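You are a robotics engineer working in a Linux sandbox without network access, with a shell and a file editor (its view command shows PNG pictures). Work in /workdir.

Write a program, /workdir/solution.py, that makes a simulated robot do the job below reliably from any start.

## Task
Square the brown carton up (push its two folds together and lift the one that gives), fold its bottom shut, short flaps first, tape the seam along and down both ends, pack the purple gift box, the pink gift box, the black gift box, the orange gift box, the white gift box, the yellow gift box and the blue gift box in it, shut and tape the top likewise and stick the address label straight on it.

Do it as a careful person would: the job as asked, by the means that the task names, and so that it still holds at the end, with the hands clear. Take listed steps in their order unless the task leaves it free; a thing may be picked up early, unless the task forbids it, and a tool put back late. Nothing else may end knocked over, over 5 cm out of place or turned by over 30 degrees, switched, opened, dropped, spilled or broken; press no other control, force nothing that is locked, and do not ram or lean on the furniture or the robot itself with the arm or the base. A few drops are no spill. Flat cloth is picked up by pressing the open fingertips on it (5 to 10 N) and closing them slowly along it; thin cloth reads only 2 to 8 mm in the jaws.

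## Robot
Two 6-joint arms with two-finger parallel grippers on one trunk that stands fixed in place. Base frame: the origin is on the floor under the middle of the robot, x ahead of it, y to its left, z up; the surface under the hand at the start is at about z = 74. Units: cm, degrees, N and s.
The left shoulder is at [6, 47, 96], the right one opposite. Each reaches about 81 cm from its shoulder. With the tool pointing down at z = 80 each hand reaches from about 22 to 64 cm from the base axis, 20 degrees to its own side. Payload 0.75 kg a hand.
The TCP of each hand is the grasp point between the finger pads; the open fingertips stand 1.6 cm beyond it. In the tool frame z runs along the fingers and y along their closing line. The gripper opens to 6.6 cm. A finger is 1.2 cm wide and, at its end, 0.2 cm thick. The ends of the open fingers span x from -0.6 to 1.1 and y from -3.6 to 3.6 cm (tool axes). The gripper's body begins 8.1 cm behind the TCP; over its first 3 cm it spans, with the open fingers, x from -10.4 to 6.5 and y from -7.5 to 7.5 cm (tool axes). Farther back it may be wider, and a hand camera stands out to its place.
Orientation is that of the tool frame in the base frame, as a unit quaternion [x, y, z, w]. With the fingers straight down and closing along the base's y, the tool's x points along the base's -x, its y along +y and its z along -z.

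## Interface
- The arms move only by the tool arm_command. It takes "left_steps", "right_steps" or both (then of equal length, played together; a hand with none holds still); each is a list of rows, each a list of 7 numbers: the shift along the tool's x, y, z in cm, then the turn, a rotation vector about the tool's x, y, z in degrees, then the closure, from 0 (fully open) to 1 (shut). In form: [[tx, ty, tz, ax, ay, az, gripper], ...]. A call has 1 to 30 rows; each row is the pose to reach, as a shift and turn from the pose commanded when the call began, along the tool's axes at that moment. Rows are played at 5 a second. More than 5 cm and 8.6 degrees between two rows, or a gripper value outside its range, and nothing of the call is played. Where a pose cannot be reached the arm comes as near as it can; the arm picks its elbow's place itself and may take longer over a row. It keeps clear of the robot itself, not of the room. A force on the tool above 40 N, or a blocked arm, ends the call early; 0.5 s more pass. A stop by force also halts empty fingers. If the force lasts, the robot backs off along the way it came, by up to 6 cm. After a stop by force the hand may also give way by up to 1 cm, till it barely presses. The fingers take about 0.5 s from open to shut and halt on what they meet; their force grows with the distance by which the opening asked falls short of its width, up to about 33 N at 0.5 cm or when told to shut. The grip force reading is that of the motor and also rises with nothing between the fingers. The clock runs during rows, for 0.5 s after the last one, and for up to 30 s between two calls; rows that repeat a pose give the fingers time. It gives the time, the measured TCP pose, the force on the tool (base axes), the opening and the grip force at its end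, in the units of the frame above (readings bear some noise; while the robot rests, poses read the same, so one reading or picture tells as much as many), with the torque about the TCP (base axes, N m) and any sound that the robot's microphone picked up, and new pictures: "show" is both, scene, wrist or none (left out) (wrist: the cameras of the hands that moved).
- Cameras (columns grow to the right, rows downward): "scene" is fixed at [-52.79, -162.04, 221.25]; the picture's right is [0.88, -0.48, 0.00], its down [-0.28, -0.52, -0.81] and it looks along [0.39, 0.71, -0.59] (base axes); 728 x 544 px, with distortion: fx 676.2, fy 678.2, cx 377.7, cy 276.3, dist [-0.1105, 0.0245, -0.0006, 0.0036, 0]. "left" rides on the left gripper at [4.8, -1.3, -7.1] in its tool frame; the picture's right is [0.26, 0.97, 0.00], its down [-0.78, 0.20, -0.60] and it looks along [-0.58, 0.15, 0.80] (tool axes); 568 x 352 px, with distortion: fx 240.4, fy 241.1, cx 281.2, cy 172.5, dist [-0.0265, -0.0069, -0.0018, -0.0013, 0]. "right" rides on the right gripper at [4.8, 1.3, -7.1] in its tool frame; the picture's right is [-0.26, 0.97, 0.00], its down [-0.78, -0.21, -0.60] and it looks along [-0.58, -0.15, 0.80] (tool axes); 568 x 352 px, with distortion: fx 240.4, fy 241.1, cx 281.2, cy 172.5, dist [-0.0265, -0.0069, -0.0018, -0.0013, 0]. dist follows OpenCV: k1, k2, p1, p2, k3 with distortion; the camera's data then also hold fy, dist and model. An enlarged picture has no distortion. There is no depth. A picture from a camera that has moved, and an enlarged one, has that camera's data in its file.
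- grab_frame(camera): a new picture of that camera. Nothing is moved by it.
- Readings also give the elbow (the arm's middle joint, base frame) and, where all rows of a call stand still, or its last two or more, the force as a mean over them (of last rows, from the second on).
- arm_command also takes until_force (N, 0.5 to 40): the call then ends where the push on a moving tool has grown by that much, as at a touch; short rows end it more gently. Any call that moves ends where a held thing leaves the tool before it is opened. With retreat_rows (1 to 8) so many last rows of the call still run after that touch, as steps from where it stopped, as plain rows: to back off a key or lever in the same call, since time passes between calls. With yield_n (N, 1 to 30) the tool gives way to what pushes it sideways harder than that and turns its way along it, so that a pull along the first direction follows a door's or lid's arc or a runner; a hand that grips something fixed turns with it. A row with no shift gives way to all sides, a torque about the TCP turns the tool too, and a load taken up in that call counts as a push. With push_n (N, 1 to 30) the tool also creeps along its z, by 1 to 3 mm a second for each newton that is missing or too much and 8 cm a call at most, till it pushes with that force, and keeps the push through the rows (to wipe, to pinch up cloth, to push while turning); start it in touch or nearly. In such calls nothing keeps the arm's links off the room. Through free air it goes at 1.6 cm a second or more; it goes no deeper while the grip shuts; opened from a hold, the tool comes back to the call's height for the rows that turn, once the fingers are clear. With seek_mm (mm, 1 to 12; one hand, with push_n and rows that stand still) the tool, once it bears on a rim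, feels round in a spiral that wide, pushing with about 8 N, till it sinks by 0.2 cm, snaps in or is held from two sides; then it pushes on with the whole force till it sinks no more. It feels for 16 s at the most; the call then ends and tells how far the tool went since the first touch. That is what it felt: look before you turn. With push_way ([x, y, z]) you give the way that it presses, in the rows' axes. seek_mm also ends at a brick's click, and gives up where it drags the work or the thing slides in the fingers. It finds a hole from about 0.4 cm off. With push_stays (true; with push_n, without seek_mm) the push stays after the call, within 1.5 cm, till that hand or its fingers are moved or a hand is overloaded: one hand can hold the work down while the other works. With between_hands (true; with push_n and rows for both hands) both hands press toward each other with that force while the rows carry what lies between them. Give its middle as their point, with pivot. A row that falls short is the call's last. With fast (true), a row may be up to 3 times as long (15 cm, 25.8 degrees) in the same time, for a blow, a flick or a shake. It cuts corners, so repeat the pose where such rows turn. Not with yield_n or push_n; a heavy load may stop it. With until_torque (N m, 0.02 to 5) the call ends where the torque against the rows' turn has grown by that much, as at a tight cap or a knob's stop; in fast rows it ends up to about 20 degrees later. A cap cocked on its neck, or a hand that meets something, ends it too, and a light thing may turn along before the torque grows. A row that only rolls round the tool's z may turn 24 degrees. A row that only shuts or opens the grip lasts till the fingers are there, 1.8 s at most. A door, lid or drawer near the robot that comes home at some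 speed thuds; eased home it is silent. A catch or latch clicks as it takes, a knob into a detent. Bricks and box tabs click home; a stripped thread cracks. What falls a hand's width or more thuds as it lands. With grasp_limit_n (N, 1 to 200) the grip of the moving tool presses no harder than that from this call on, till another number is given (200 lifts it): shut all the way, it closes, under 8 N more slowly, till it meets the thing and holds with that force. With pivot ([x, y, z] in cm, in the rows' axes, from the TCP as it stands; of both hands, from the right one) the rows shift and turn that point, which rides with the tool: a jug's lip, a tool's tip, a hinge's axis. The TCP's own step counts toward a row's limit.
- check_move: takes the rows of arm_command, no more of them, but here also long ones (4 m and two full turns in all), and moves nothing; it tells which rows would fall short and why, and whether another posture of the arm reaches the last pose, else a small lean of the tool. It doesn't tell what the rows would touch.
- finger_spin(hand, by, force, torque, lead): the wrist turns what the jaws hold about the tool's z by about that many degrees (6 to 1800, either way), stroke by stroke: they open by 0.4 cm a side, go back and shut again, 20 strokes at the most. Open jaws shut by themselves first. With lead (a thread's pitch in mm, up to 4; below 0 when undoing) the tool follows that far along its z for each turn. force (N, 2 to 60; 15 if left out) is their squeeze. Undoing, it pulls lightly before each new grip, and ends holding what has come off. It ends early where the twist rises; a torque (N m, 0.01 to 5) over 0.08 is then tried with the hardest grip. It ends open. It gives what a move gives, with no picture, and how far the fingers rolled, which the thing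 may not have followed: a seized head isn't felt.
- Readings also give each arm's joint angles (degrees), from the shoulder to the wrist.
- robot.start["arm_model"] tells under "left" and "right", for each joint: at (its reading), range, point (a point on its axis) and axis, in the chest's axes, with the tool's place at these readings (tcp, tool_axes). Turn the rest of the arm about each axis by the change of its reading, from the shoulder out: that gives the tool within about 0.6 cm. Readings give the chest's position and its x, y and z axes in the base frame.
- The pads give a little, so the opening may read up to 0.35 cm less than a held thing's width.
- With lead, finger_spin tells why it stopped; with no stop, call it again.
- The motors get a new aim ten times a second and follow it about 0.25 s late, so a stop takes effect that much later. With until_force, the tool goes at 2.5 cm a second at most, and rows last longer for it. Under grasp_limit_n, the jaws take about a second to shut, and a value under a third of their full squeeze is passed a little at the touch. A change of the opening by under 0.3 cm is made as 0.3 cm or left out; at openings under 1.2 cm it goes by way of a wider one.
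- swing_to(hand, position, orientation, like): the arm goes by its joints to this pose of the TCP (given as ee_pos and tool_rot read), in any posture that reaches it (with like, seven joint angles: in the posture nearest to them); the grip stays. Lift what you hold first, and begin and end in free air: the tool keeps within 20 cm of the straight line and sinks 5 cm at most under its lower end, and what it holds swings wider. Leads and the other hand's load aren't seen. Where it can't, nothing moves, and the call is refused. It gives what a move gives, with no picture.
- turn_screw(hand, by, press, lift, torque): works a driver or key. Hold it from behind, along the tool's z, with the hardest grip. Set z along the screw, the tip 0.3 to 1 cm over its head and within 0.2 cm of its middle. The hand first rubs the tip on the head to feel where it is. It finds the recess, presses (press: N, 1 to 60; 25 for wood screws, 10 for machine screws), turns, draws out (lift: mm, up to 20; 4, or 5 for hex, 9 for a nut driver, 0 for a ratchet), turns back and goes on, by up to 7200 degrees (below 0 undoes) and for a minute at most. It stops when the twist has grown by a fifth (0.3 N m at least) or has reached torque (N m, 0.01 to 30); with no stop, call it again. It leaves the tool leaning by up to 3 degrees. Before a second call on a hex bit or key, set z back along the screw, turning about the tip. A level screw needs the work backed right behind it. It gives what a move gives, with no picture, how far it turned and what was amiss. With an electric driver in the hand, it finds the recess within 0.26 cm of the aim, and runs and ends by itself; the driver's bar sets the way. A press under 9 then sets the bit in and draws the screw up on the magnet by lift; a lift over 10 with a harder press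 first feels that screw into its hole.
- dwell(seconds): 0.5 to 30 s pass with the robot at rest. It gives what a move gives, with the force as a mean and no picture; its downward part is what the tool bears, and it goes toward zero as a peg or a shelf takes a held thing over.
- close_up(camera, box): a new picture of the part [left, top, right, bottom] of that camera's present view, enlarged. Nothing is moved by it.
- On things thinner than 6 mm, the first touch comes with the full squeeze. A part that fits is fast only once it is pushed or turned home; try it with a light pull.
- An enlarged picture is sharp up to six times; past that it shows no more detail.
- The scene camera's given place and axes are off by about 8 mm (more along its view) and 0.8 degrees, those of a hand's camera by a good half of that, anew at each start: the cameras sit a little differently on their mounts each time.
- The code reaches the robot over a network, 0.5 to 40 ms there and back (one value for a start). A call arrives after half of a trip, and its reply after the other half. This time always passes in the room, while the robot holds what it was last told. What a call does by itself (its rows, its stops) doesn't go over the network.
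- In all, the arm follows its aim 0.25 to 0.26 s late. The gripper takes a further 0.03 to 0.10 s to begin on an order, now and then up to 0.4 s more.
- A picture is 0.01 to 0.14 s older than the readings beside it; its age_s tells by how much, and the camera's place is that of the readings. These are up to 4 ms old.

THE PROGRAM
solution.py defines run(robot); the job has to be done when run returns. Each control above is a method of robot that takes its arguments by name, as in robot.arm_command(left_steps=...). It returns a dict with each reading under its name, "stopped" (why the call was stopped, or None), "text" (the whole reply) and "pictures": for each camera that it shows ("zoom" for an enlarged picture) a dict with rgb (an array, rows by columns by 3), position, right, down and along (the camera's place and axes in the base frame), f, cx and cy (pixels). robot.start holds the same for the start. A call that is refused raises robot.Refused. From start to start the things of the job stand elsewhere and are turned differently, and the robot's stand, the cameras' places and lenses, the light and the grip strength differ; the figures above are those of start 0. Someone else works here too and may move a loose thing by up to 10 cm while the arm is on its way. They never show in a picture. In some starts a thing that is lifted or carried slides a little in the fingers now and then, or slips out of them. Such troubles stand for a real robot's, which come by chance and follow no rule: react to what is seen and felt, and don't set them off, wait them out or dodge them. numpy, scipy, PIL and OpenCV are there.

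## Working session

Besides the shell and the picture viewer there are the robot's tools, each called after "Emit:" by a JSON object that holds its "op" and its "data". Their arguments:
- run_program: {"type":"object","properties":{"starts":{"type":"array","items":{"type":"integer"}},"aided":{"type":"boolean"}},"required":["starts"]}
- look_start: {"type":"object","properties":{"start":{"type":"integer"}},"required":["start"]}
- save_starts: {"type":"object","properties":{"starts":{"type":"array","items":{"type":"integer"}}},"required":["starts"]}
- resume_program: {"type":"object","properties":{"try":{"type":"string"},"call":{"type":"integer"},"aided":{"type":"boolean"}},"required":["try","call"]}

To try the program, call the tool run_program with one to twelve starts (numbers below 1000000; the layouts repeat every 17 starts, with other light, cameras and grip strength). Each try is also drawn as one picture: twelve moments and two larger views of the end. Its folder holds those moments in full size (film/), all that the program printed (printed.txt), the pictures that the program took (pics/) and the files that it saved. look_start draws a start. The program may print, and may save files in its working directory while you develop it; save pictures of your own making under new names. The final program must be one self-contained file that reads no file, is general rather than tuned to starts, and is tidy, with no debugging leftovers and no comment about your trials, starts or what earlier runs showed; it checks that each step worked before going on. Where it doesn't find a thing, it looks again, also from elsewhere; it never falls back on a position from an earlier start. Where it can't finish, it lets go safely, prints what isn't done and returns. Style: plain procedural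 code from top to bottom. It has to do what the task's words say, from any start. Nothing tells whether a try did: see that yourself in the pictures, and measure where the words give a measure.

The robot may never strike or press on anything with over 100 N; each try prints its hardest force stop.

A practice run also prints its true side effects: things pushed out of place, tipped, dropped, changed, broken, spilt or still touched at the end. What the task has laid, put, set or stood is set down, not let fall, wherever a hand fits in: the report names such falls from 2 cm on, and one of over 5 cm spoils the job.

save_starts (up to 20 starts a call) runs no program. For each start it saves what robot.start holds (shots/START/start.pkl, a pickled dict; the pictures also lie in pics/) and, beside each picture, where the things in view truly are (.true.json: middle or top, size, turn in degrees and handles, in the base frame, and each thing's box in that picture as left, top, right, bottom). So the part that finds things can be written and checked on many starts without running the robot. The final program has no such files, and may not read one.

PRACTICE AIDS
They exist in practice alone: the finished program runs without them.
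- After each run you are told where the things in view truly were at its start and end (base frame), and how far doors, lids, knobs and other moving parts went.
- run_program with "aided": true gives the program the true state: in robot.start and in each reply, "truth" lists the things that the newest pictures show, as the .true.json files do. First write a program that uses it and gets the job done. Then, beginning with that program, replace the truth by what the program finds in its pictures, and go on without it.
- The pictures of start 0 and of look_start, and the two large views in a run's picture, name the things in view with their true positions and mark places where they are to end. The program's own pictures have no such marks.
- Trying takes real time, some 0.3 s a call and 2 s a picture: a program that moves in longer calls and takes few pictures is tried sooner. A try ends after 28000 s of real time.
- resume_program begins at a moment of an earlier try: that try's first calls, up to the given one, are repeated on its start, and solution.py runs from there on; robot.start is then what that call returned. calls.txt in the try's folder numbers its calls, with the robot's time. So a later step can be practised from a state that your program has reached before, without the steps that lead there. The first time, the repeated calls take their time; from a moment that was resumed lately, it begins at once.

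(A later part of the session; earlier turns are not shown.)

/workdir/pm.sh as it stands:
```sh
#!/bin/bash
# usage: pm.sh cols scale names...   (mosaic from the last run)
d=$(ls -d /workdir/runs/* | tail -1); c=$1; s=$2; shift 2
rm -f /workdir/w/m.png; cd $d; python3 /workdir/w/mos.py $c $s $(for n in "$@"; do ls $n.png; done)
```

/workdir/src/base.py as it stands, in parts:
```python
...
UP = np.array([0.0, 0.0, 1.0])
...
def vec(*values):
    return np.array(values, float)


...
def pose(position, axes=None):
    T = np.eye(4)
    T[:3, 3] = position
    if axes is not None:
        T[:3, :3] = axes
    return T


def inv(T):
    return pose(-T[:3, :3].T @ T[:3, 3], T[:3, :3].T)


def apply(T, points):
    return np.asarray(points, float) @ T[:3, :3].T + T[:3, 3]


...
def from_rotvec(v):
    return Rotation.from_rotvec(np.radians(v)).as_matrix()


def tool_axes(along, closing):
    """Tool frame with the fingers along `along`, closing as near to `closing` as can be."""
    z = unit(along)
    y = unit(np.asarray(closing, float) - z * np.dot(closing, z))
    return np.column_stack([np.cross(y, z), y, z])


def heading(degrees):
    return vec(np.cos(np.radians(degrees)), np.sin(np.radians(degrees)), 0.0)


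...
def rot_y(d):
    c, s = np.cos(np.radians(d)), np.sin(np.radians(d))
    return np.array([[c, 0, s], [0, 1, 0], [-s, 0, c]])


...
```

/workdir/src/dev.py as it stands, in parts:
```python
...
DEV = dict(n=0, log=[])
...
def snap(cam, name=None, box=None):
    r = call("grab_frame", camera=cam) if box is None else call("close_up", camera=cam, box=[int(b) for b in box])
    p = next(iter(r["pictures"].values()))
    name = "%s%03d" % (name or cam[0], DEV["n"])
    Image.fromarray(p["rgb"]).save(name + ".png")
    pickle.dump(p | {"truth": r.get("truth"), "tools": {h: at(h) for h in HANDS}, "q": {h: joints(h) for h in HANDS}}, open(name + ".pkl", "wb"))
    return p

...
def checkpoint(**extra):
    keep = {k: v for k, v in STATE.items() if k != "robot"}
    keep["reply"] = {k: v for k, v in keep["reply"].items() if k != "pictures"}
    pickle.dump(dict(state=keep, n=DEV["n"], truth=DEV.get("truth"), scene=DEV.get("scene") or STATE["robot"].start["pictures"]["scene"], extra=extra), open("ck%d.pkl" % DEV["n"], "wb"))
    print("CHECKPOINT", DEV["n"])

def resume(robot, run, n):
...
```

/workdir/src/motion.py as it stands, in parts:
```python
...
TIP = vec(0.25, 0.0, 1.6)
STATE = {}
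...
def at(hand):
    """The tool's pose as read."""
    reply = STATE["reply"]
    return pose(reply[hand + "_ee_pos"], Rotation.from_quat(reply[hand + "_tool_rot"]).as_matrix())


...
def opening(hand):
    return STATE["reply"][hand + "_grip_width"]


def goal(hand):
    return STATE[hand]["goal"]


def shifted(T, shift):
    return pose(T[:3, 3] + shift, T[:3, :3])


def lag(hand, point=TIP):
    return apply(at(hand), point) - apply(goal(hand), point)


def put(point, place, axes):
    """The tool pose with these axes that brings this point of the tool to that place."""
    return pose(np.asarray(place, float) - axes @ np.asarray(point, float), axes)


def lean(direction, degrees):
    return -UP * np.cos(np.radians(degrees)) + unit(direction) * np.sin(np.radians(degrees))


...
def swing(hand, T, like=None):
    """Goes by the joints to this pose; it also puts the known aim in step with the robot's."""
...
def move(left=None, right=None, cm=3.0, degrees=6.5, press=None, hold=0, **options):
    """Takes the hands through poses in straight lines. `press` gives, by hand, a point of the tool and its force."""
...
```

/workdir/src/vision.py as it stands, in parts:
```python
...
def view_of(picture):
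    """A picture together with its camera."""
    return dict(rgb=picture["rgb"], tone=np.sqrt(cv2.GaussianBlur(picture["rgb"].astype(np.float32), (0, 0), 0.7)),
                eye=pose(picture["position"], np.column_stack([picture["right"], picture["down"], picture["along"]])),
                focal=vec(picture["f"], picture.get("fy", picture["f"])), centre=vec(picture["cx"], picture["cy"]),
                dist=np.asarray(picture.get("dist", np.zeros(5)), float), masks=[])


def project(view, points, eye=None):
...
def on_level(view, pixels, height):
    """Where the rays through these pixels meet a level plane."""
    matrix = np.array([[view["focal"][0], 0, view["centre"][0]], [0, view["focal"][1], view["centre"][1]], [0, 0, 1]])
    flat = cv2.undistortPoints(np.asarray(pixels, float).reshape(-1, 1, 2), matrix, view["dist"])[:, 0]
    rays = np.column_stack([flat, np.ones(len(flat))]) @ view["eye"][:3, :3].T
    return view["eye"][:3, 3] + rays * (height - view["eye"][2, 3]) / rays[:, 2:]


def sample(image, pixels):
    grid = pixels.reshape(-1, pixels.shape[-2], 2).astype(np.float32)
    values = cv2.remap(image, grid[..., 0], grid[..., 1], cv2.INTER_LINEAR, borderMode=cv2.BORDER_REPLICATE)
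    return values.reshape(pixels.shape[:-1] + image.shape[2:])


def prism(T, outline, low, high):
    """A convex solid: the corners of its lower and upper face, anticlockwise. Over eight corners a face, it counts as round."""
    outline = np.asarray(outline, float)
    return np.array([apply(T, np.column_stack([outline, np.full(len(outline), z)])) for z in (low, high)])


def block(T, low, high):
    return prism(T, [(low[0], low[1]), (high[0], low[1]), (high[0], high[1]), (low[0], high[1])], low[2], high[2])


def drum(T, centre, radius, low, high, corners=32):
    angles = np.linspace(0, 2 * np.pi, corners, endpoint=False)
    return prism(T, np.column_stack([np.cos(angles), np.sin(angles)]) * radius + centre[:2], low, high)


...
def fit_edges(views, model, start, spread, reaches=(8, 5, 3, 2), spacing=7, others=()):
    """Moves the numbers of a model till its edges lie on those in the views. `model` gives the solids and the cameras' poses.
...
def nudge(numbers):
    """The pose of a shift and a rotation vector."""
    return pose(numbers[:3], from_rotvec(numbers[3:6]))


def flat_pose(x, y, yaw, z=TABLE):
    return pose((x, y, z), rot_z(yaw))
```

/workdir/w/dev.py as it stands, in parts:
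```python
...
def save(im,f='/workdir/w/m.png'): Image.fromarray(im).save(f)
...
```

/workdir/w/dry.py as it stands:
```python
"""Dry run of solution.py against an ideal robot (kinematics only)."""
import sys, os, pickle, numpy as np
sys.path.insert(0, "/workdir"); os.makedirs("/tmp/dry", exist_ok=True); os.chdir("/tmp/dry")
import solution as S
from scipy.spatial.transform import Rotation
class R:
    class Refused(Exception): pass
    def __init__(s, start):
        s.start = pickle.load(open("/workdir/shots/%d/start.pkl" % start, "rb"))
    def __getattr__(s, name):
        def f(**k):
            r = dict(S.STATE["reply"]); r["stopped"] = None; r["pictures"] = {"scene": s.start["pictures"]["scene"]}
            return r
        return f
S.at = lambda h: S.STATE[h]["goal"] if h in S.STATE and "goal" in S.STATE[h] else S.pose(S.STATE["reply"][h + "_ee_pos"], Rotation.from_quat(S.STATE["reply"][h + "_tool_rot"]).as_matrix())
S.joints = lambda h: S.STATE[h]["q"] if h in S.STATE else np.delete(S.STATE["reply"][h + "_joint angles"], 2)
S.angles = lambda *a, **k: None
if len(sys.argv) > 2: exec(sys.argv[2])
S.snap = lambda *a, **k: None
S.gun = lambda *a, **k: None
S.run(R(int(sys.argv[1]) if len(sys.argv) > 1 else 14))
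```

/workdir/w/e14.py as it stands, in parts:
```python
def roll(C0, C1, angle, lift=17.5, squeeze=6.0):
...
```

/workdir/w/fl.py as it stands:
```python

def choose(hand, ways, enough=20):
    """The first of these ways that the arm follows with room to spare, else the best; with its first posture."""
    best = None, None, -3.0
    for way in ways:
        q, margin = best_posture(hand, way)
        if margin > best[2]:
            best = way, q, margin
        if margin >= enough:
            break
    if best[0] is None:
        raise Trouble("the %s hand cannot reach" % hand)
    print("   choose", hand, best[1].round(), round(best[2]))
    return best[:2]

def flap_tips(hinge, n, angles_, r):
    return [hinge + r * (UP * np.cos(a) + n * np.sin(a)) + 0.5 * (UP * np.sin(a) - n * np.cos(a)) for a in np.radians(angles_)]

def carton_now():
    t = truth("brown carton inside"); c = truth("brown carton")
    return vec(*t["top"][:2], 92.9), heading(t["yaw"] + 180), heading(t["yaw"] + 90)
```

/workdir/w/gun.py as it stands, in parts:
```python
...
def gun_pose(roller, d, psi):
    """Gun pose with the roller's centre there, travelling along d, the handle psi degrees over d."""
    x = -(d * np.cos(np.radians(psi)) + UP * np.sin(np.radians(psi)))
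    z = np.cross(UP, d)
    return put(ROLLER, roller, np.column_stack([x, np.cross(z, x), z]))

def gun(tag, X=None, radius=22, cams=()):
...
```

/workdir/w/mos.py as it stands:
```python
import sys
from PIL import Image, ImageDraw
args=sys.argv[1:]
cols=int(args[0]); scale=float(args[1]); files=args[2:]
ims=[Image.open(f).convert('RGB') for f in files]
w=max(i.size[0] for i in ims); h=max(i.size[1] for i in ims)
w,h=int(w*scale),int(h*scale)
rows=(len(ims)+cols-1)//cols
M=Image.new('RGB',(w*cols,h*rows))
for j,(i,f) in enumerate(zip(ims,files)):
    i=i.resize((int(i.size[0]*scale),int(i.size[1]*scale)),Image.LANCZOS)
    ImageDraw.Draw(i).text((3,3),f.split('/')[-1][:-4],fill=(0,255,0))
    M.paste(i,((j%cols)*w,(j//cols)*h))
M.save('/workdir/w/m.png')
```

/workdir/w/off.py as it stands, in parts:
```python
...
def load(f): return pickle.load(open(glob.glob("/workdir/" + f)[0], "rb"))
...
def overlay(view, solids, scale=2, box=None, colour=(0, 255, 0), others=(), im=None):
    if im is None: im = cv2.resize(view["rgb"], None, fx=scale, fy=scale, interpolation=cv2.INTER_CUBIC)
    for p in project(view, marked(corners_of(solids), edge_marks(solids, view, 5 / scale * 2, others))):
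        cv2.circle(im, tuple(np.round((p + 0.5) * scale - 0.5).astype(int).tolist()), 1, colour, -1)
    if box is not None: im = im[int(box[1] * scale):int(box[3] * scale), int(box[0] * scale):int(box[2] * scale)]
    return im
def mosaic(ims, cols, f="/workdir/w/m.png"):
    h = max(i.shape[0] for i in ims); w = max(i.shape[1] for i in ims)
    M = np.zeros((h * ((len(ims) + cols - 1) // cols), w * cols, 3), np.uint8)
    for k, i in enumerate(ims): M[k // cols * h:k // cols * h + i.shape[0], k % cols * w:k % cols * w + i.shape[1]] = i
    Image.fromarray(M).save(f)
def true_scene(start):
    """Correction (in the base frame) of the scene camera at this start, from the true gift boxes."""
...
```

View /workdir/w/m.png

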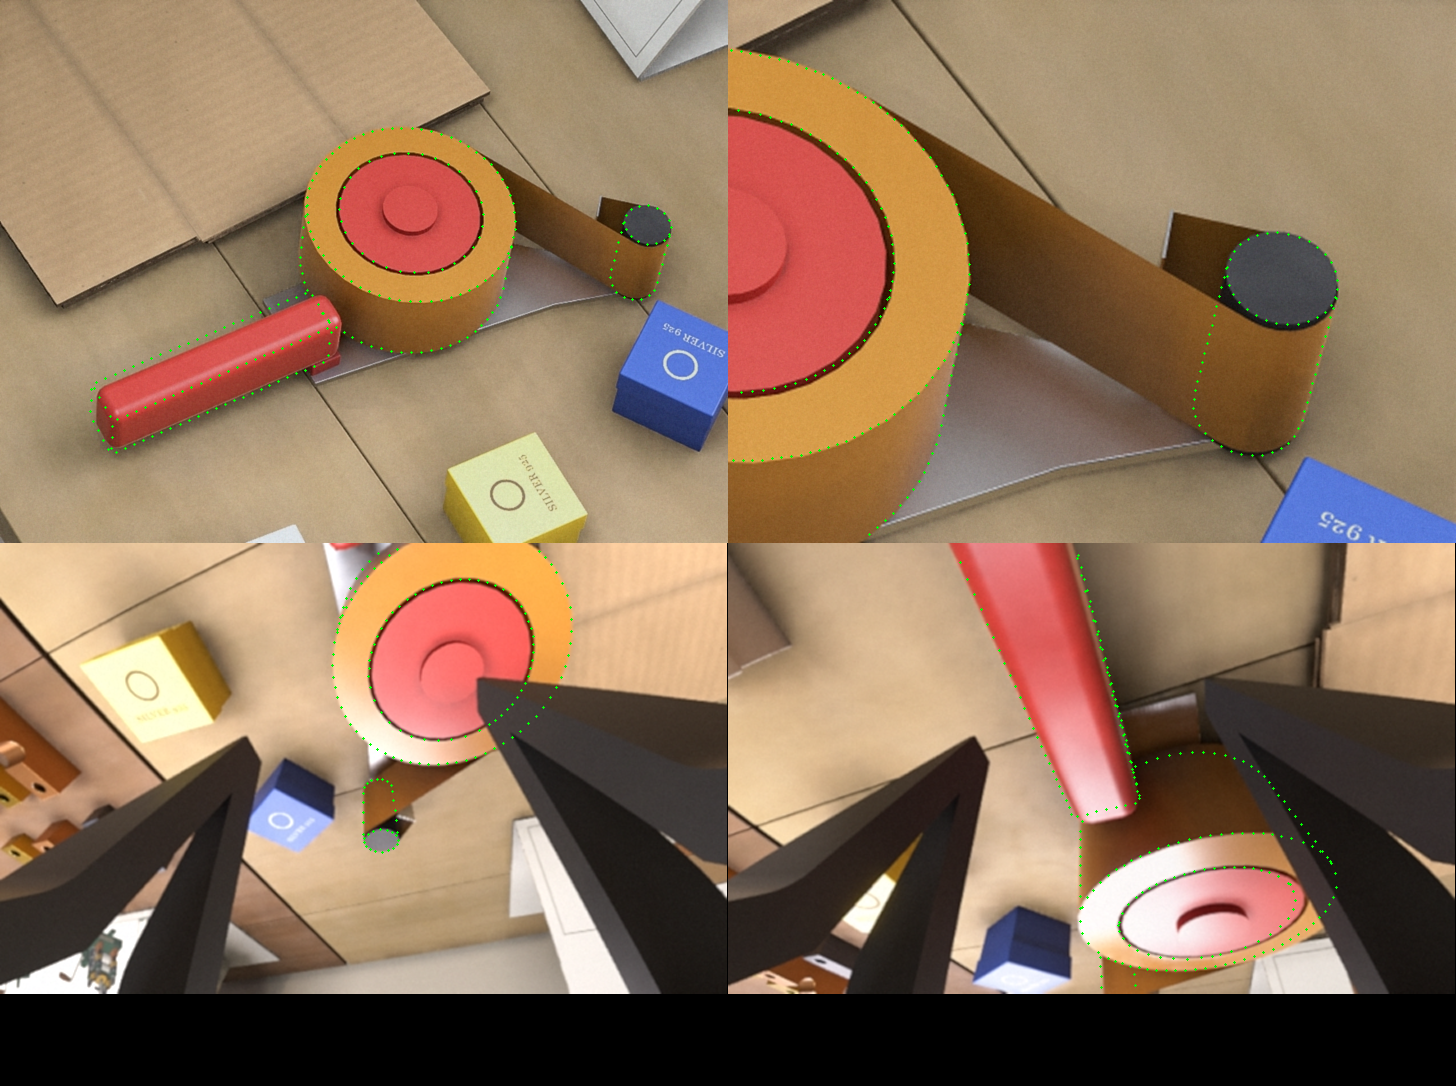

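```bash
cd /workdir && cat > w/t13.py <<'EOF'
exec(open("/workdir/w/off.py").read())
D = true_scene(14)
G = flat_pose(46.2, -33.2, -3, 76.9)
vs = [view_of(load("runs/024_*/%s.pkl" % n)) for n in ("z1", "z2", "g0", "g1", "g2")]
for v in vs[:2]: v["eye"] = D @ v["eye"]
def handle(T, p):
    a = np.radians([10, 35, 55, 80]); ring = []
    for k, (sy, sz) in enumerate(((1, 1), (-1, 1), (-1, -1), (1, -1))):
        ring += [(p[5] + sy * (p[0] - p[2]) + p[2] * np.cos(t + k * np.pi / 2), sz * (p[1] - p[2]) + p[2] * np.sin(t + k * np.pi / 2)) for t in a]
    return prism(T @ pose((0, 0, 0), np.array([[0, 0, 1], [1, 0, 0], [0, 1, 0.]])), ring, p[3], p[4])
def model(x):
    p = x[24:]
    S = [drum(G, p[6:8], p[8], -2.4, 2.4), drum(G, p[6:8], p[9], 2.3, 2.42), drum(G, p[10:12], p[12], -2.6, 2.6, 16), handle(G, p)]
    return S, [vs[0]["eye"] @ nudge(x[:6]), vs[1]["eye"] @ nudge(x[:6])] + [v["eye"] @ nudge(x[6 + 6 * k:12 + 6 * k]) for k, v in enumerate(vs[2:])]
x0 = np.r_[np.zeros(6), 0.46, -0.44, 1.1, -0.5, -1.33, 1.72, 0.3, -0.3, 0.6, 0, -0.5, 1.7, 0.04, -0.26, 0.16, 1.5, 0.18, 1.93, 1.2, 1.5, 0.55, -15.2, -3.0, -1.69, 3.7, 0.9, 5.35, 3.7, 14.15, -5.1, 1.2]
x, e, s = fit_edges(vs, model, x0, [.3, .3, .3, .2, .2, .2] + [1, 1, 1, 2, 2, 2] * 3 + [0.1, .3, .3, .3, .3, .1] + [.1] * 7, (12, 8, 5, 3, 3, 2))
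print(x[24:], e[24:], s)
S, E = model(x); ims = []
for v, eye in zip(vs, E): v["eye"] = eye
L = lambda v, px, z: apply(inv(G), on_level(v, px, z))
print(L(vs[0], [(314, 381), (555, 306), (620, 291), (264, 301)], 74.25))
print(L(vs[1], [(885 - 728, 524), (1058 - 728, 466), (1210 - 728, 440)], 74.25), L(vs[1], [(1173 - 728, 212)], 79.3))
ims = [overlay(vs[0], S, 1), overlay(vs[4], S, 1.28), overlay(vs[3], S, 1.28)]
D13 = true_scene(13); G = flat_pose(39.9, -24.3, -6, 76.9)
v = view_of(load("runs/003_*/gun_all.pkl")); v["eye"] = D13 @ v["eye"]
S = model(x)[0]
y, e, s = fit_edges([v], lambda y: (S, [v["eye"] @ nudge(y)]), np.zeros(6), [.3, .3, .3, .2, .2, .2], (20, 10, 5, 3)); v["eye"] = v["eye"] @ nudge(y)
xs, ys = np.meshgrid(np.arange(-8, 18, 0.036), np.arange(9, -9, -0.036))
im = sample(v["rgb"], project(v, apply(G, np.stack([xs, ys, xs * 0 - 2.65], -1).reshape(-1, 3))).reshape(xs.shape + (2,)))
for a in range(-8, 18, 2): im[::4, int((a + 8) / 0.036)] = (0, 255, 255); cv2.putText(im, str(a), (int((a + 8) / 0.036) + 2, 12), 0, 0.4, (0, 0, 255))
for a in range(-8, 9, 2): im[int((9 - a) / 0.036), ::4] = (0, 255, 255); cv2.putText(im, str(a), (0, int((9 - a) / 0.036) - 2), 0, 0.4, (0, 0, 255))
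mosaic(ims[:2] + [im], 3)
EOF
python3 w/t13.py
```

```text
scene [ 0.13 -0.12 -0.54  0.08  0.18 -0.03] [0.8  0.8  0.48 0.24 0.24 0.19] 0.8805460750853242
[  1.14   1.63   0.71 -15.22  -2.56  -1.74   3.66   0.94   5.42   3.78  14.15  -5.09   1.21] [0.03 0.1  0.14 0.09 0.1  0.06 0.07 0.06 0.01 0.01 0.07 0.06 0.01] 0.8642078792958927
[[-3.82 -3.08 -2.65]
 [ 9.67 -4.65 -2.65]
 [13.21 -5.36 -2.65]
 [-3.8   2.25 -2.65]]
[[ 5.42 -4.1  -2.65]
 [ 9.62 -4.49 -2.65]
 [13.01 -5.39 -2.65]] [[13.07 -2.52  2.4 ]]
scene [ 0.16  0.21 -0.51 -0.47  0.38  0.06] [0.7  0.79 0.17 0.38 0.31 0.08] 0.7791044776119403
```

View /workdir/w/m.png

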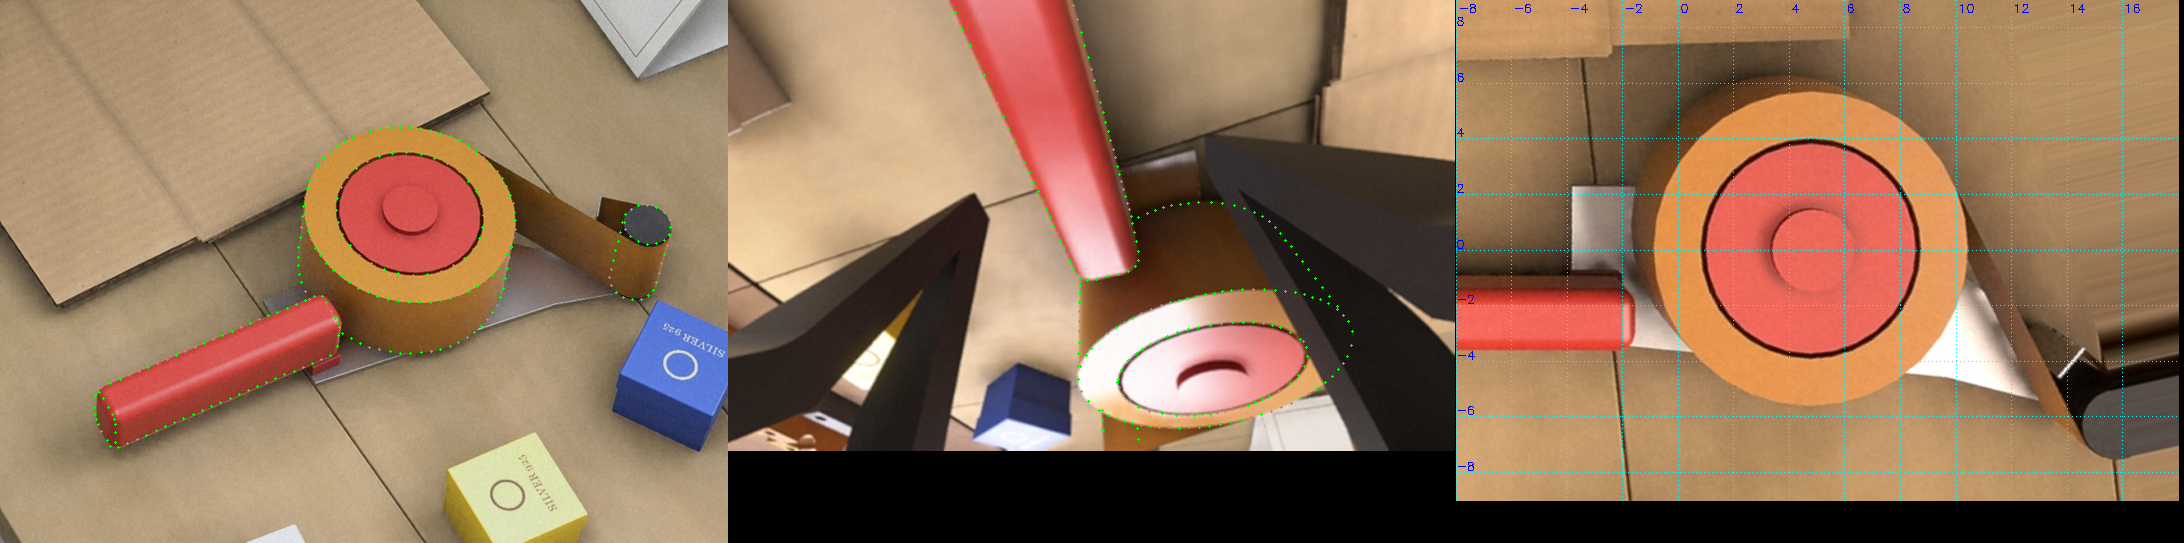

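```bash
cd /workdir && cat > src/shapes.py <<'EOF'


# ---------------------------------------------------------------- the things

GIFT = vec(5.0, 5.0, 3.8)
ROLLER, ROLL, HANDLE = vec(14.15, -5.1, 0.0), vec(3.67, 0.92, 0.0), vec(-8.9, -1.72, 0.0)


def gift_solid(T):
    return block(T, GIFT * (-0.5, -0.5, 0), GIFT * (0.5, 0.5, 1))


def gun_solids(T):
    """The tape gun about its middle: x from the handle to the roller, z along the roll's axis, away from the side plate."""
    angles = np.radians(np.arange(16) // 4 * 90 + np.tile((10, 35, 55, 80), 4))
    ring = np.column_stack([np.cos(angles), np.sin(angles)])
    handle = prism(T @ pose(HANDLE, np.roll(np.eye(3), 1, 0)), 0.7 * ring + np.sign(ring) * (0.45, 0.9), -6.35, 6.35)
    plate = prism(T, [(-3.8, -3.1), (9.6, -4.55), (9.6, -1.5), (3.7, 2.6), (-3.8, 2.25)], -2.9, -2.65)
    return [handle, drum(T, ROLL, 5.4, -2.4, 2.4), drum(T, ROLL, 3.78, 2.3, 2.42), drum(T, ROLLER, 1.2, -2.6, 2.6, 16), plate]
EOF
cat > w/t14.py <<'EOF'
exec(open("/workdir/w/off.py").read())
D = true_scene(14)
ims = []
def K_of(x): return pose(x[:3], rot_y(x[3]) @ np.diag([-1.0, 1.0, -1.0]) @ from_rotvec([x[4], 0, x[5]])) @ pose((7.5, 1.72, 0))
for f in ("043_*/r111", "044_*/r117", "045_*/r131"):
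    p = load("runs/%s.pkl" % f); v = view_of(p); T = p["tools"]["right"]
    best = None
    for d in (110, 120, 130, 140):
      for z in (-0.5, 0.7):
        x, e, s = fit_edges([v], lambda x: (gun_solids(T @ K_of(x)), [v["eye"]]), [0, 0, z, d, 0, 0], [1, .3, 1, 10, 2, 2], (24, 16, 10, 6, 4, 3, 2))
        if best is None or s > best[2]: best = x, e, s
    x, e, s = best; print(f, x, e, s, "roller in tool", apply(K_of(x), ROLLER), "centre", K_of(x)[:3, 3])
    ims.append(overlay(v, gun_solids(T @ K_of(x)), 1.25))
for f in ("045_*/z130",):
    p = load("runs/%s.pkl" % f); v = view_of(p); T = p["tools"]["right"]; v["eye"] = D @ v["eye"]
    ims.append(overlay(v, gun_solids(T @ K_of(x)), 0.9))
mosaic(ims, 2)
EOF
python3 w/t14.py
```

```text
scene [ 0.13 -0.12 -0.54  0.08  0.18 -0.03] [0.8  0.8  0.48 0.24 0.24 0.19] 0.8805460750853242
043_*/r111 [ -0.17  -0.21   1.89 125.18   0.18  -7.02] [0.02 0.03 0.17 0.81 1.01 0.2 ] 0.7241379310344828 roller in tool [11.98 -6.21 19.11] centre [4.23 0.58 8.15]
044_*/r117 [  0.11  -0.15   2.07 134.87   0.73  -0.5 ] [0.03 0.01 0.06 0.59 0.66 0.18] 0.7954545454545454 roller in tool [15.39 -3.72 17.36] centre [5.39 1.51 7.41]
045_*/r131 [  0.14  -0.1    2.16 133.6    0.47  -0.71] [0.03 0.03 0.04 0.84 1.45 0.2 ] 0.6666666666666666 roller in tool [15.06 -3.75 17.79] centre [5.32 1.52 7.62]
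```

View /workdir/w/m.png

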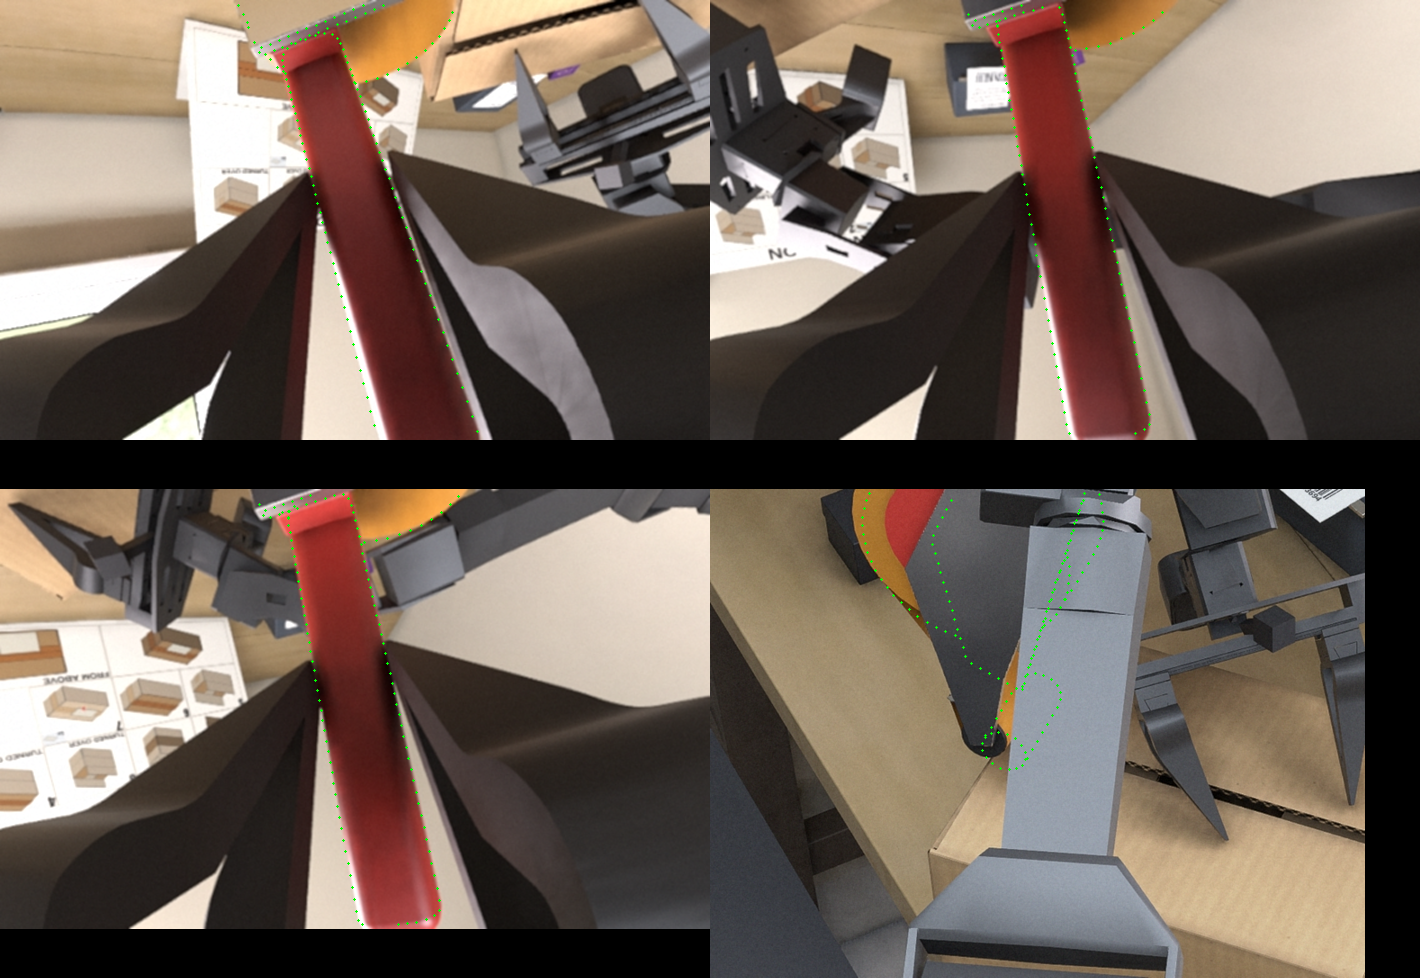

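```bash
cd /workdir
cat >> w/t14.py <<'EOF'
print("truth - read", vec(30.4, 2.6, 112.6) - (T @ K_of(x))[:3, 3])
G = T @ K_of(x)
y, e, s = fit_edges([v], lambda y: (gun_solids(pose(G[:3, 3] + y[:3], from_rotvec(y[3:]) @ G[:3, :3]))[1:4], [v["eye"]]), np.r_[vec(30.4, 2.6, 112.6) - G[:3, 3], 0, 0, 0], [.1, .1, .1, 2, 2, 2], (30, 20, 12, 6, 4, 3), others=gun_solids(G)[4:])
G2 = pose(G[:3, 3] + y[:3], from_rotvec(y[3:]) @ G[:3, :3]); print(y, e, s, apply(G2, ROLLER) - apply(G, ROLLER), apply(inv(T), apply(G2, ROLLER)), (inv(T) @ G2).round(3).tolist())
mosaic([overlay(v, gun_solids(G2), 0.8)], 1)
EOF
python3 w/t14.py | tail -2
```

```text
truth - read [-0.04  0.83  0.12]
[-0.04  0.84  0.12  0.83  2.03 -0.91] [0.06 0.09 0.09 0.61 0.55 1.12] 0.4069767441860465 [-0.59  1.09  0.18] [15.   -2.56 18.16] [[0.697, -0.034, -0.716, 4.962], [0.025, 0.999, -0.023, 2.186], [0.717, -0.001, 0.697, 8.011], [0.0, 0.0, 0.0, 1.0]]
```

```bash
cd /workdir && cat > w/e25.py <<'EOF'

def trial(robot):
    resume(robot, 44, 118)
    mid = vec(36.5, -5.0, 92.9); u = heading(130); v = heading(40)
    K = pose((4.96, 2.19, 8.01), Rotation.from_matrix([[0.697, -0.034, -0.716], [0.025, 0.999, -0.023], [0.717, -0.001, 0.697]]).as_matrix()); M = inv(K); RP = apply(K, ROLLER)
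    STATE["right"]["load"] = (apply(K, (2, 0, 0)), 2.5 * UP)
    P = lambda a, c, psi, b=-0.4: gun_pose(mid + a * u + b * v + c * UP, -u, psi) @ M
    def look(tag):
        r = apply(at("right"), RP) - mid
        print(DEV["n"], tag, "roller", np.array([r @ u, r @ v, r[2]]).round(1), "lag", lag("right", RP).round(1), "F", np.round(STATE["reply"]["right_wrist_force"]), "w", opening("right"))
        gun(tag, mid + (r @ u) * u, 13)
    move(right=P(16, -4.5, 85)); look("pre")
    move(right=P(12.0, -4.5, 85), cm=0.7); look("touch")
    move(right=P(10.5, -4.5, 85), cm=0.7); look("press")
    checkpoint()
    move(right=P(10.5, -1, 85), cm=0.7); look("up")
    move(right=[P(11, 0.0, 82), P(11.3, 0.3, 78), P(10.5, -0.3, 72), P(8.5, -1.0, 70)], cm=0.7); look("over")
    checkpoint()
    move(right=P(8.5, 4, 70), cm=0.7); look("lift")
    snap("right")
EOF
./mk.sh src/base.py src/motion.py src/dev.py w/fl.py w/gun.py w/e25.py
python3 w/dry.py 14 | grep -i troub
```

```text
447 /workdir/solution.py
```

Emit:
{"op": "resume_program", "data": {"try": "044_start14", "call": 118, "aided": true}}

```text
start 14: the program ran to its end; ended at 180 s after 13 calls; force stops 0; side effects: order carton back bottom is still touched; order carton front bottom is still touched; order gun is still touched; picture: runs/046_start14/film.png
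truly, at the start (base frame, cm): brown carton middle [45.9, 2.7, 74.2], turned -89.0 degrees; purple gift box middle [57.8, 40.5, 75.9], turned -136.0 degrees; brown carton inside top [41.4, 2.6, 82.8], turned -89.0 degrees; pink gift box middle [43.4, 30.6, 75.9], turned -79.0 degrees; black gift box middle [35.3, 38.9, 75.9], turned 1.0 degrees; orange gift box middle [43.5, 44.0, 75.9], turned 94.0 degrees; white gift box middle [33.1, -46.1, 75.9], turned 173.0 degrees; yellow gift box middle [46.2, -47.7, 75.9], turned 86.0 degrees; blue gift box middle [57.9, -45.5, 75.9], turned 121.0 degrees; address label middle [62.5, 25.3, 81.5], turned -79.0 degrees; brown carton left bottom flap middle [36.9, 6.1, 74.9], turned to 0.0 degrees (shut 90.0, open 0.0); brown carton back bottom flap middle [36.8, -14.4, 75.2], turned to 0.0 degrees (shut 90.0, open 0.0); brown carton left wall middle [45.9, 6.2, 74.9], turned to 2.0 degrees (shut 90.0, open 0.0); brown carton right bottom flap middle [37.2, -17.9, 74.5], turned to -0.0 degrees (shut 90.0, open 0.0); brown carton front bottom flap middle [36.5, 2.5, 74.2], turned to 0.0 degrees (shut 90.0, open 0.0); brown carton back wall middle [46.2, -14.3, 75.2], turned to 178.0 degrees (shut 90.0, open 0.0)
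truly, at the end (base frame, cm): brown carton middle [29.9, -10.5, 87.6], turned -50.0 degrees; purple gift box middle [57.8, 40.5, 75.9], turned -136.0 degrees; brown carton inside top [36.5, -5.0, 92.1], turned -50.0 degrees; black gift box middle [35.3, 38.9, 75.9], turned 1.0 degrees; orange gift box middle [43.5, 44.0, 75.9], turned 94.0 degrees; white gift box middle [33.1, -46.1, 75.9], turned 173.0 degrees; yellow gift box middle [46.2, -47.7, 75.9], turned 86.0 degrees; blue gift box middle [57.6, -46.4, 75.9], turned 121.0 degrees; address label middle [62.5, 25.3, 81.5], turned -79.0 degrees; brown carton right bottom flap middle [41.9, -11.2, 92.3], turned to 90.2 degrees (shut 90.0, open 0.0); brown carton back bottom flap middle [40.3, -2.7, 93.1], turned to 85.2 degrees (shut 90.0, open 0.0); brown carton front bottom flap middle [33.2, -7.8, 92.7], turned to 90.3 degrees (shut 90.0, open 0.0); brown carton right wall middle [44.5, -14.6, 87.6], turned to 87.7 degrees (shut 90.0, open 0.0); brown carton back wall middle [43.7, 0.0, 87.6], turned to 92.3 degrees (shut 90.0, open 0.0); brown carton left bottom flap middle [31.6, 0.7, 92.3], turned to 90.7 degrees (shut 90.0, open 0.0); red tape gun middle [30.7, 1.4, 112.1], turned 130.0 degrees
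truly, parts that move: brown carton left bottom flap turns from 90 (shut) to 0 (open) degrees: 0 at the start, 0 to 90.8 on the way, 90.7 at the end; brown carton back bottom flap turns from 90 (shut) to 0 (open) degrees: 0 at the start, 0 to 85.2 on the way, 85.2 at the end; brown carton left wall turns from 90 (shut) to 0 (open) degrees: 2 at the start, 2 to 2 on the way, 2 at the end; brown carton right bottom flap turns from 90 (shut) to 0 (open) degrees: -0 at the start, -0 to 90.2 on the way, 90.2 at the end; brown carton front bottom flap turns from 90 (shut) to 0 (open) degrees: 0 at the start, 0 to 90.3 on the way, 90.3 at the end; brown carton back wall turns from 90 (shut) to 0 (open) degrees: 178 at the start, 92.3 to 178 on the way, 92.3 at the end; brown carton right wall turns from 90 (shut) to 0 (open) degrees: 87.7 at the start, 87.7 to 87.7 on the way, 87.7 at the end
119 pre roller [15.9  0.2 -4.5] lag [0.5 0.3 0. ] F [ 2. 10. -1.] w 2.16
121 touch roller [12.9 -0.3 -4.6] lag [-0.5  0.8 -0.1] F [ 0. 12. -1.] w 2.16
123 press roller [12.2 -0.4 -4.6] lag [-1.1  1.3 -0.1] F [ 1. 12. -0.] w 2.19
    press 124 None tilt 90 yaw 128.0 centre [25.9, 6.9, 103.2] handle [27.9, 4.4, 112.1] in tool [4.9 2.6 7.9] [-1.4  0.3  1.2] droop 134 w 2.19
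CHECKPOINT 124
125 up roller [12.  -0.3 -0.9] lag [-1.   1.2  0.1] F [ -5.  -5. -10.] w 2.19
    up 126 None tilt 89 yaw 126.0 centre [26.0, 6.8, 106.8] handle [28.0, 4.2, 115.7] in tool [4.9 2.6 7.9] [-1.4  0.3  1.3] droop 134 w 2.19
127 over roller [10.7 -0.4 -0.2] lag [-1.5  1.7  0.8] F [1. 9. 2.] w 2.24
CHECKPOINT 128
129 lift roller [ 8.7 -0.1  4.3] lag [0.1 0.4 0.3] F [-4. -5. -8.] w 2.16
```

```bash
cd /workdir && ./pm.sh 3 0.6 'z*'
```

```text
(no output)
```

View /workdir/w/m.png

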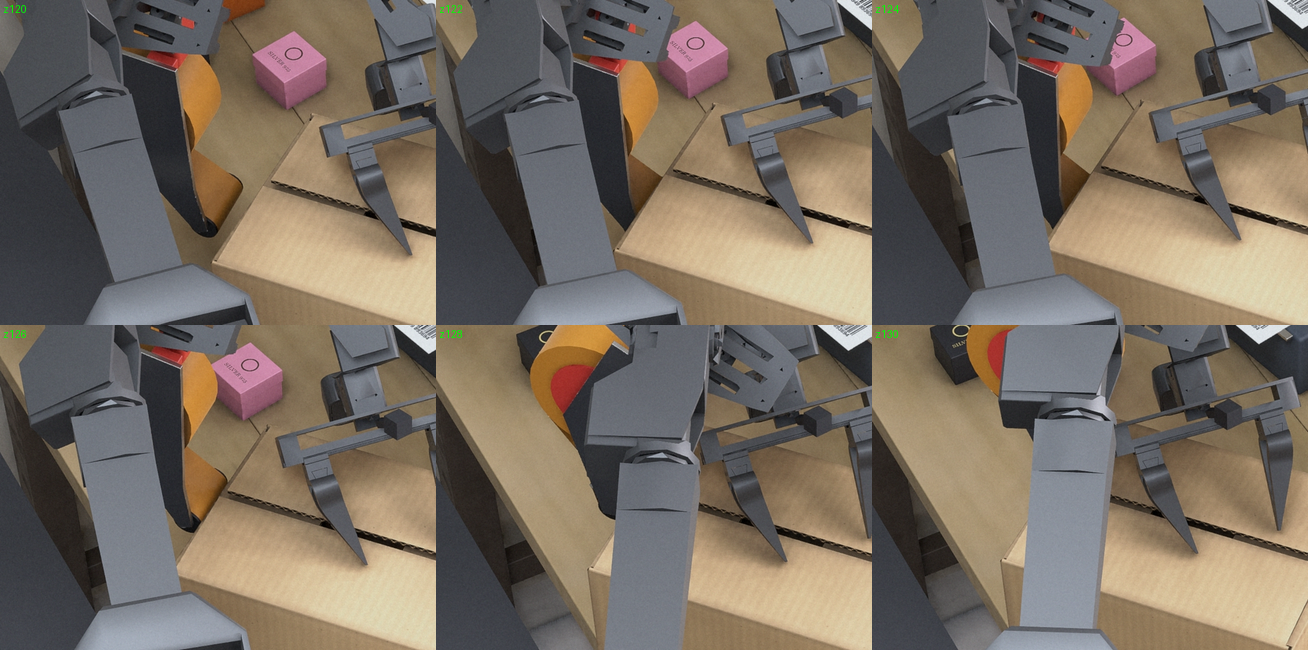

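```bash
cd /workdir && python3 - <<'EOF'
s=open('w/e25.py').read()
s=s.replace("resume(robot, 44, 118)","resume(robot, 46, 124)")
s=s[:s.index("    move(right=P(16, -4.5, 85))")]+'''    move(right=P(8.0, -4.5, 88), cm=0.7); look("press")
    move(right=P(8.0, -1, 88), cm=0.7); look("up")
    move(right=[P(9.5, 0.5, 84), P(11, 1.3, 78), P(10.5, 1.0, 72), P(9.5, -1.0, 68), P(9, -2.0, 65)], cm=0.7); look("over")
    move(right=[P(7, -2.0, 65)], cm=0.7); look("along")
    checkpoint()
    move(right=P(7, 4, 70), cm=0.7); look("lift")
    move(right=[P(7, 5, 75, -8), P(-10, 5, 75, -14)]); look("away"); angles(mid + 8 * u, 10)
'''
open('w/e26.py','w').write(s)
EOF
./mk.sh src/base.py src/motion.py src/dev.py w/fl.py w/gun.py w/e26.py
python3 w/dry.py 14 | grep -i troub
```

```text
445 /workdir/solution.py
```

Emit:
{"op": "resume_program", "data": {"try": "046_start14", "call": 124, "aided": true}}

```text
start 14: the program ran to its end; ended at 187 s after 13 calls; force stops 0; side effects: order carton front bottom is still touched; order gun is still touched; picture: runs/047_start14/film.png
truly, at the start (base frame, cm): brown carton middle [45.9, 2.7, 74.2], turned -89.0 degrees; purple gift box middle [57.8, 40.5, 75.9], turned -136.0 degrees; brown carton inside top [41.4, 2.6, 82.8], turned -89.0 degrees; pink gift box middle [43.4, 30.6, 75.9], turned -79.0 degrees; black gift box middle [35.3, 38.9, 75.9], turned 1.0 degrees; orange gift box middle [43.5, 44.0, 75.9], turned 94.0 degrees; white gift box middle [33.1, -46.1, 75.9], turned 173.0 degrees; yellow gift box middle [46.2, -47.7, 75.9], turned 86.0 degrees; blue gift box middle [57.9, -45.5, 75.9], turned 121.0 degrees; address label middle [62.5, 25.3, 81.5], turned -79.0 degrees; brown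 carton left bottom flap middle [36.9, 6.1, 74.9], turned to 0.0 degrees (shut 90.0, open 0.0); brown carton back bottom flap middle [36.8, -14.4, 75.2], turned to 0.0 degrees (shut 90.0, open 0.0); brown carton left wall middle [45.9, 6.2, 74.9], turned to 2.0 degrees (shut 90.0, open 0.0); brown carton right bottom flap middle [37.2, -17.9, 74.5], turned to -0.0 degrees (shut 90.0, open 0.0); brown carton front bottom flap middle [36.5, 2.5, 74.2], turned to 0.0 degrees (shut 90.0, open 0.0); brown carton back wall middle [46.2, -14.3, 75.2], turned to 178.0 degrees (shut 90.0, open 0.0)
truly, at the end (base frame, cm): brown carton middle [29.9, -10.5, 87.6], turned -50.0 degrees; purple gift box middle [57.8, 40.5, 75.9], turned -136.0 degrees; brown carton inside top [36.5, -5.0, 92.1], turned -50.0 degrees; pink gift box middle [43.4, 30.6, 75.9], turned -79.0 degrees; black gift box middle [35.3, 38.9, 75.9], turned 1.0 degrees; orange gift box middle [43.5, 44.0, 75.9], turned 94.0 degrees; white gift box middle [33.1, -46.1, 75.9], turned 173.0 degrees; yellow gift box middle [46.2, -47.7, 75.9], turned 86.0 degrees; blue gift box middle [57.6, -46.4, 75.9], turned 121.0 degrees; address label middle [62.5, 25.3, 81.5], turned -79.0 degrees; brown carton right bottom flap middle [41.9, -11.2, 92.3], turned to 90.2 degrees (shut 90.0, open 0.0); brown carton back bottom flap middle [40.3, -2.7, 92.7], turned to 90.1 degrees (shut 90.0, open 0.0); brown carton front bottom flap middle [33.2, -7.8, 92.7], turned to 90.3 degrees (shut 90.0, open 0.0); brown carton right wall middle [44.5, -14.6, 87.6], turned to 87.7 degrees (shut 90.0, open 0.0); brown carton back wall middle [43.7, 0.0, 87.6], turned to 92.3 degrees (shut 90.0, open 0.0); brown carton left bottom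 flap middle [31.6, 0.7, 92.3], turned to 90.7 degrees (shut 90.0, open 0.0)
truly, parts that move: brown carton left bottom flap turns from 90 (shut) to 0 (open) degrees: 0 at the start, 0 to 90.8 on the way, 90.7 at the end; brown carton back bottom flap turns from 90 (shut) to 0 (open) degrees: 0 at the start, 0 to 90.1 on the way, 90.1 at the end; brown carton left wall turns from 90 (shut) to 0 (open) degrees: 2 at the start, 2 to 2 on the way, 2 at the end; brown carton right bottom flap turns from 90 (shut) to 0 (open) degrees: -0 at the start, -0 to 90.2 on the way, 90.2 at the end; brown carton front bottom flap turns from 90 (shut) to 0 (open) degrees: 0 at the start, 0 to 90.3 on the way, 90.3 at the end; brown carton back wall turns from 90 (shut) to 0 (open) degrees: 178 at the start, 92.3 to 178 on the way, 92.3 at the end; brown carton right wall turns from 90 (shut) to 0 (open) degrees: 87.7 at the start, 87.7 to 87.7 on the way, 87.7 at the end
] lag [-1.6  1.5 -0.2] F [-1. 10. -3.] w 2.32
    press 126 None tilt 89 yaw 126.0 centre [26.2, 6.3, 103.2] handle [28.5, 3.5, 112.0] in tool [4.7 3.3 7.7] [-1.5  0.2  1.2] droop 134 w 2.32
127 up roller [10.1 -0.4 -1. ] lag [-1.4  1.6  0. ] F [-6. -4. -9.] w 2.32
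    up 128 None tilt 88 yaw 123.0 centre [26.4, 6.3, 107.0] handle [28.6, 3.4, 115.7] in tool [4.6 3.3 7.7] [-1.5  0.2  1.2] droop 133 w 2.32
129 over roller [11.2 -0.3 -0.7] lag [-1.3  1.7  1.3] F [2. 9. 2.] w 2.27
131 along roller [ 9.8 -0.5 -0.9] lag [-1.9  2.1  1.1] F [-2.  7. -3.] w 2.35
CHECKPOINT 132
133 lift roller [ 7.3 -0.1  4.1] lag [-0.   0.4  0.1] F [-3. -6. -9.] w 2.16
135 away roller [ -9.8 -13.7   5.1] lag [0.1 0.3 0.1] F [ 4.  2. -2.] w 2.16
    away 136 None tilt 90 yaw 131.0 centre [31.4, -20.7, 112.7] handle [34.1, -23.8, 121.3] in tool [5.3 2.  8.1] [-1.3  0.1  1.5] droop 135 w 2.16
    137 C ([29.9, -10.5, 87.6], -50.0, 90); bB 90; bW 92; fB 90; i ([36.5, -5.0, 92.1], -50.0, None); lB 90; rB 90; rW 87
```

```bash
cd /workdir && ./pm.sh 4 0.5 'z*'
```

```text
(no output)
```

View /workdir/w/m.png

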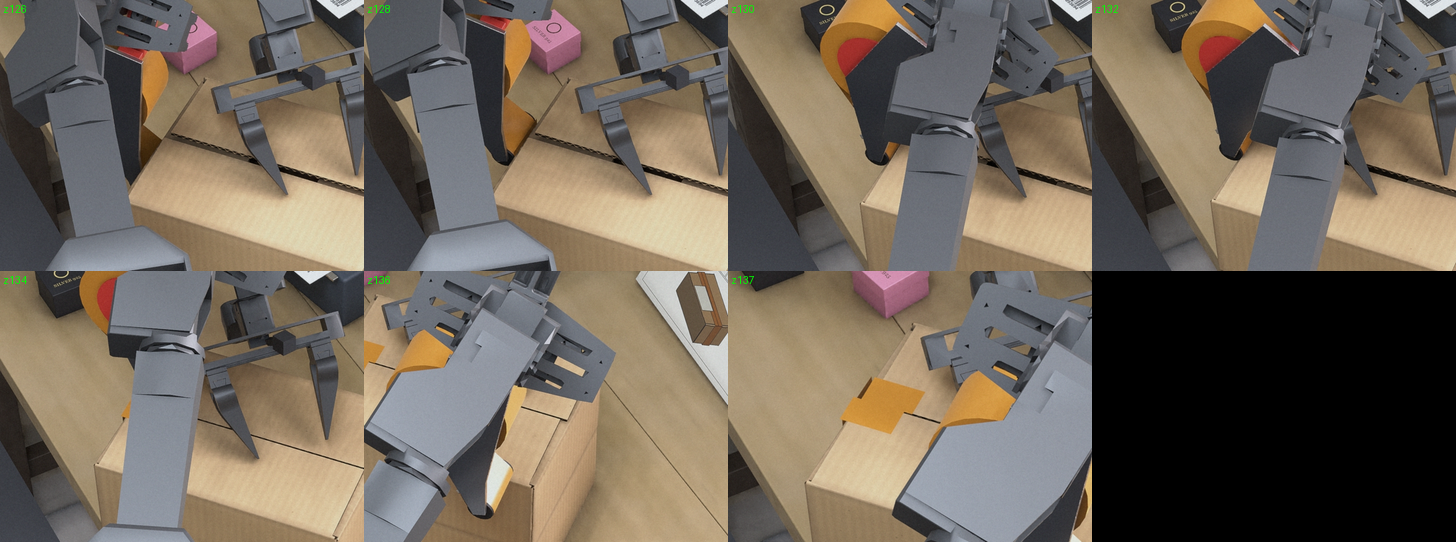

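```bash
cd /workdir; cat > w/e27.py <<'EOF'

def trial(robot):
    resume(robot, 47, 132)
    mid = vec(36.5, -5.0, 92.9); u = heading(130); v = heading(40)
    K = pose((4.96, 2.19, 8.01), Rotation.from_matrix([[0.697, -0.034, -0.716], [0.025, 0.999, -0.023], [0.717, -0.001, 0.697]]).as_matrix()); M = inv(K); RP = apply(K, ROLLER)
    P = lambda a, c, psi, b=-0.4: gun_pose(mid + a * u + b * v + c * UP, -u, psi) @ M
    move(right=[P(12, -0.5, 70), P(16, 0, 80)], cm=1)
    move(right=[P(15, 3, 78, -4), P(7, 5, 75, -10), P(-20, 5, 75, -16)]); angles(mid + 10 * u, 8)
    move(left=shifted(goal("left"), UP * 8)); angles(mid + 10 * u, 8)
    for k, (a, b, c, t) in enumerate(((17, 2, -1, 45), (17, 7, 0, 35))):
        swing("left", put(TIP, mid + a * u + b * v + c * UP, tool_axes(lean(-u, t), -v))); snap("left")
    checkpoint()
EOF
./mk.sh src/base.py src/motion.py src/dev.py w/fl.py w/gun.py w/e27.py
python3 w/dry.py 14 | grep -i troub; python3 - <<'EOF'
from PIL import Image
Image.open('/workdir/runs/047_start14/z137.png').crop((150,130,480,400)).resize((660,540),Image.LANCZOS).save('/workdir/w/m1.png')
EOF
```

```text
439 /workdir/solution.py
```

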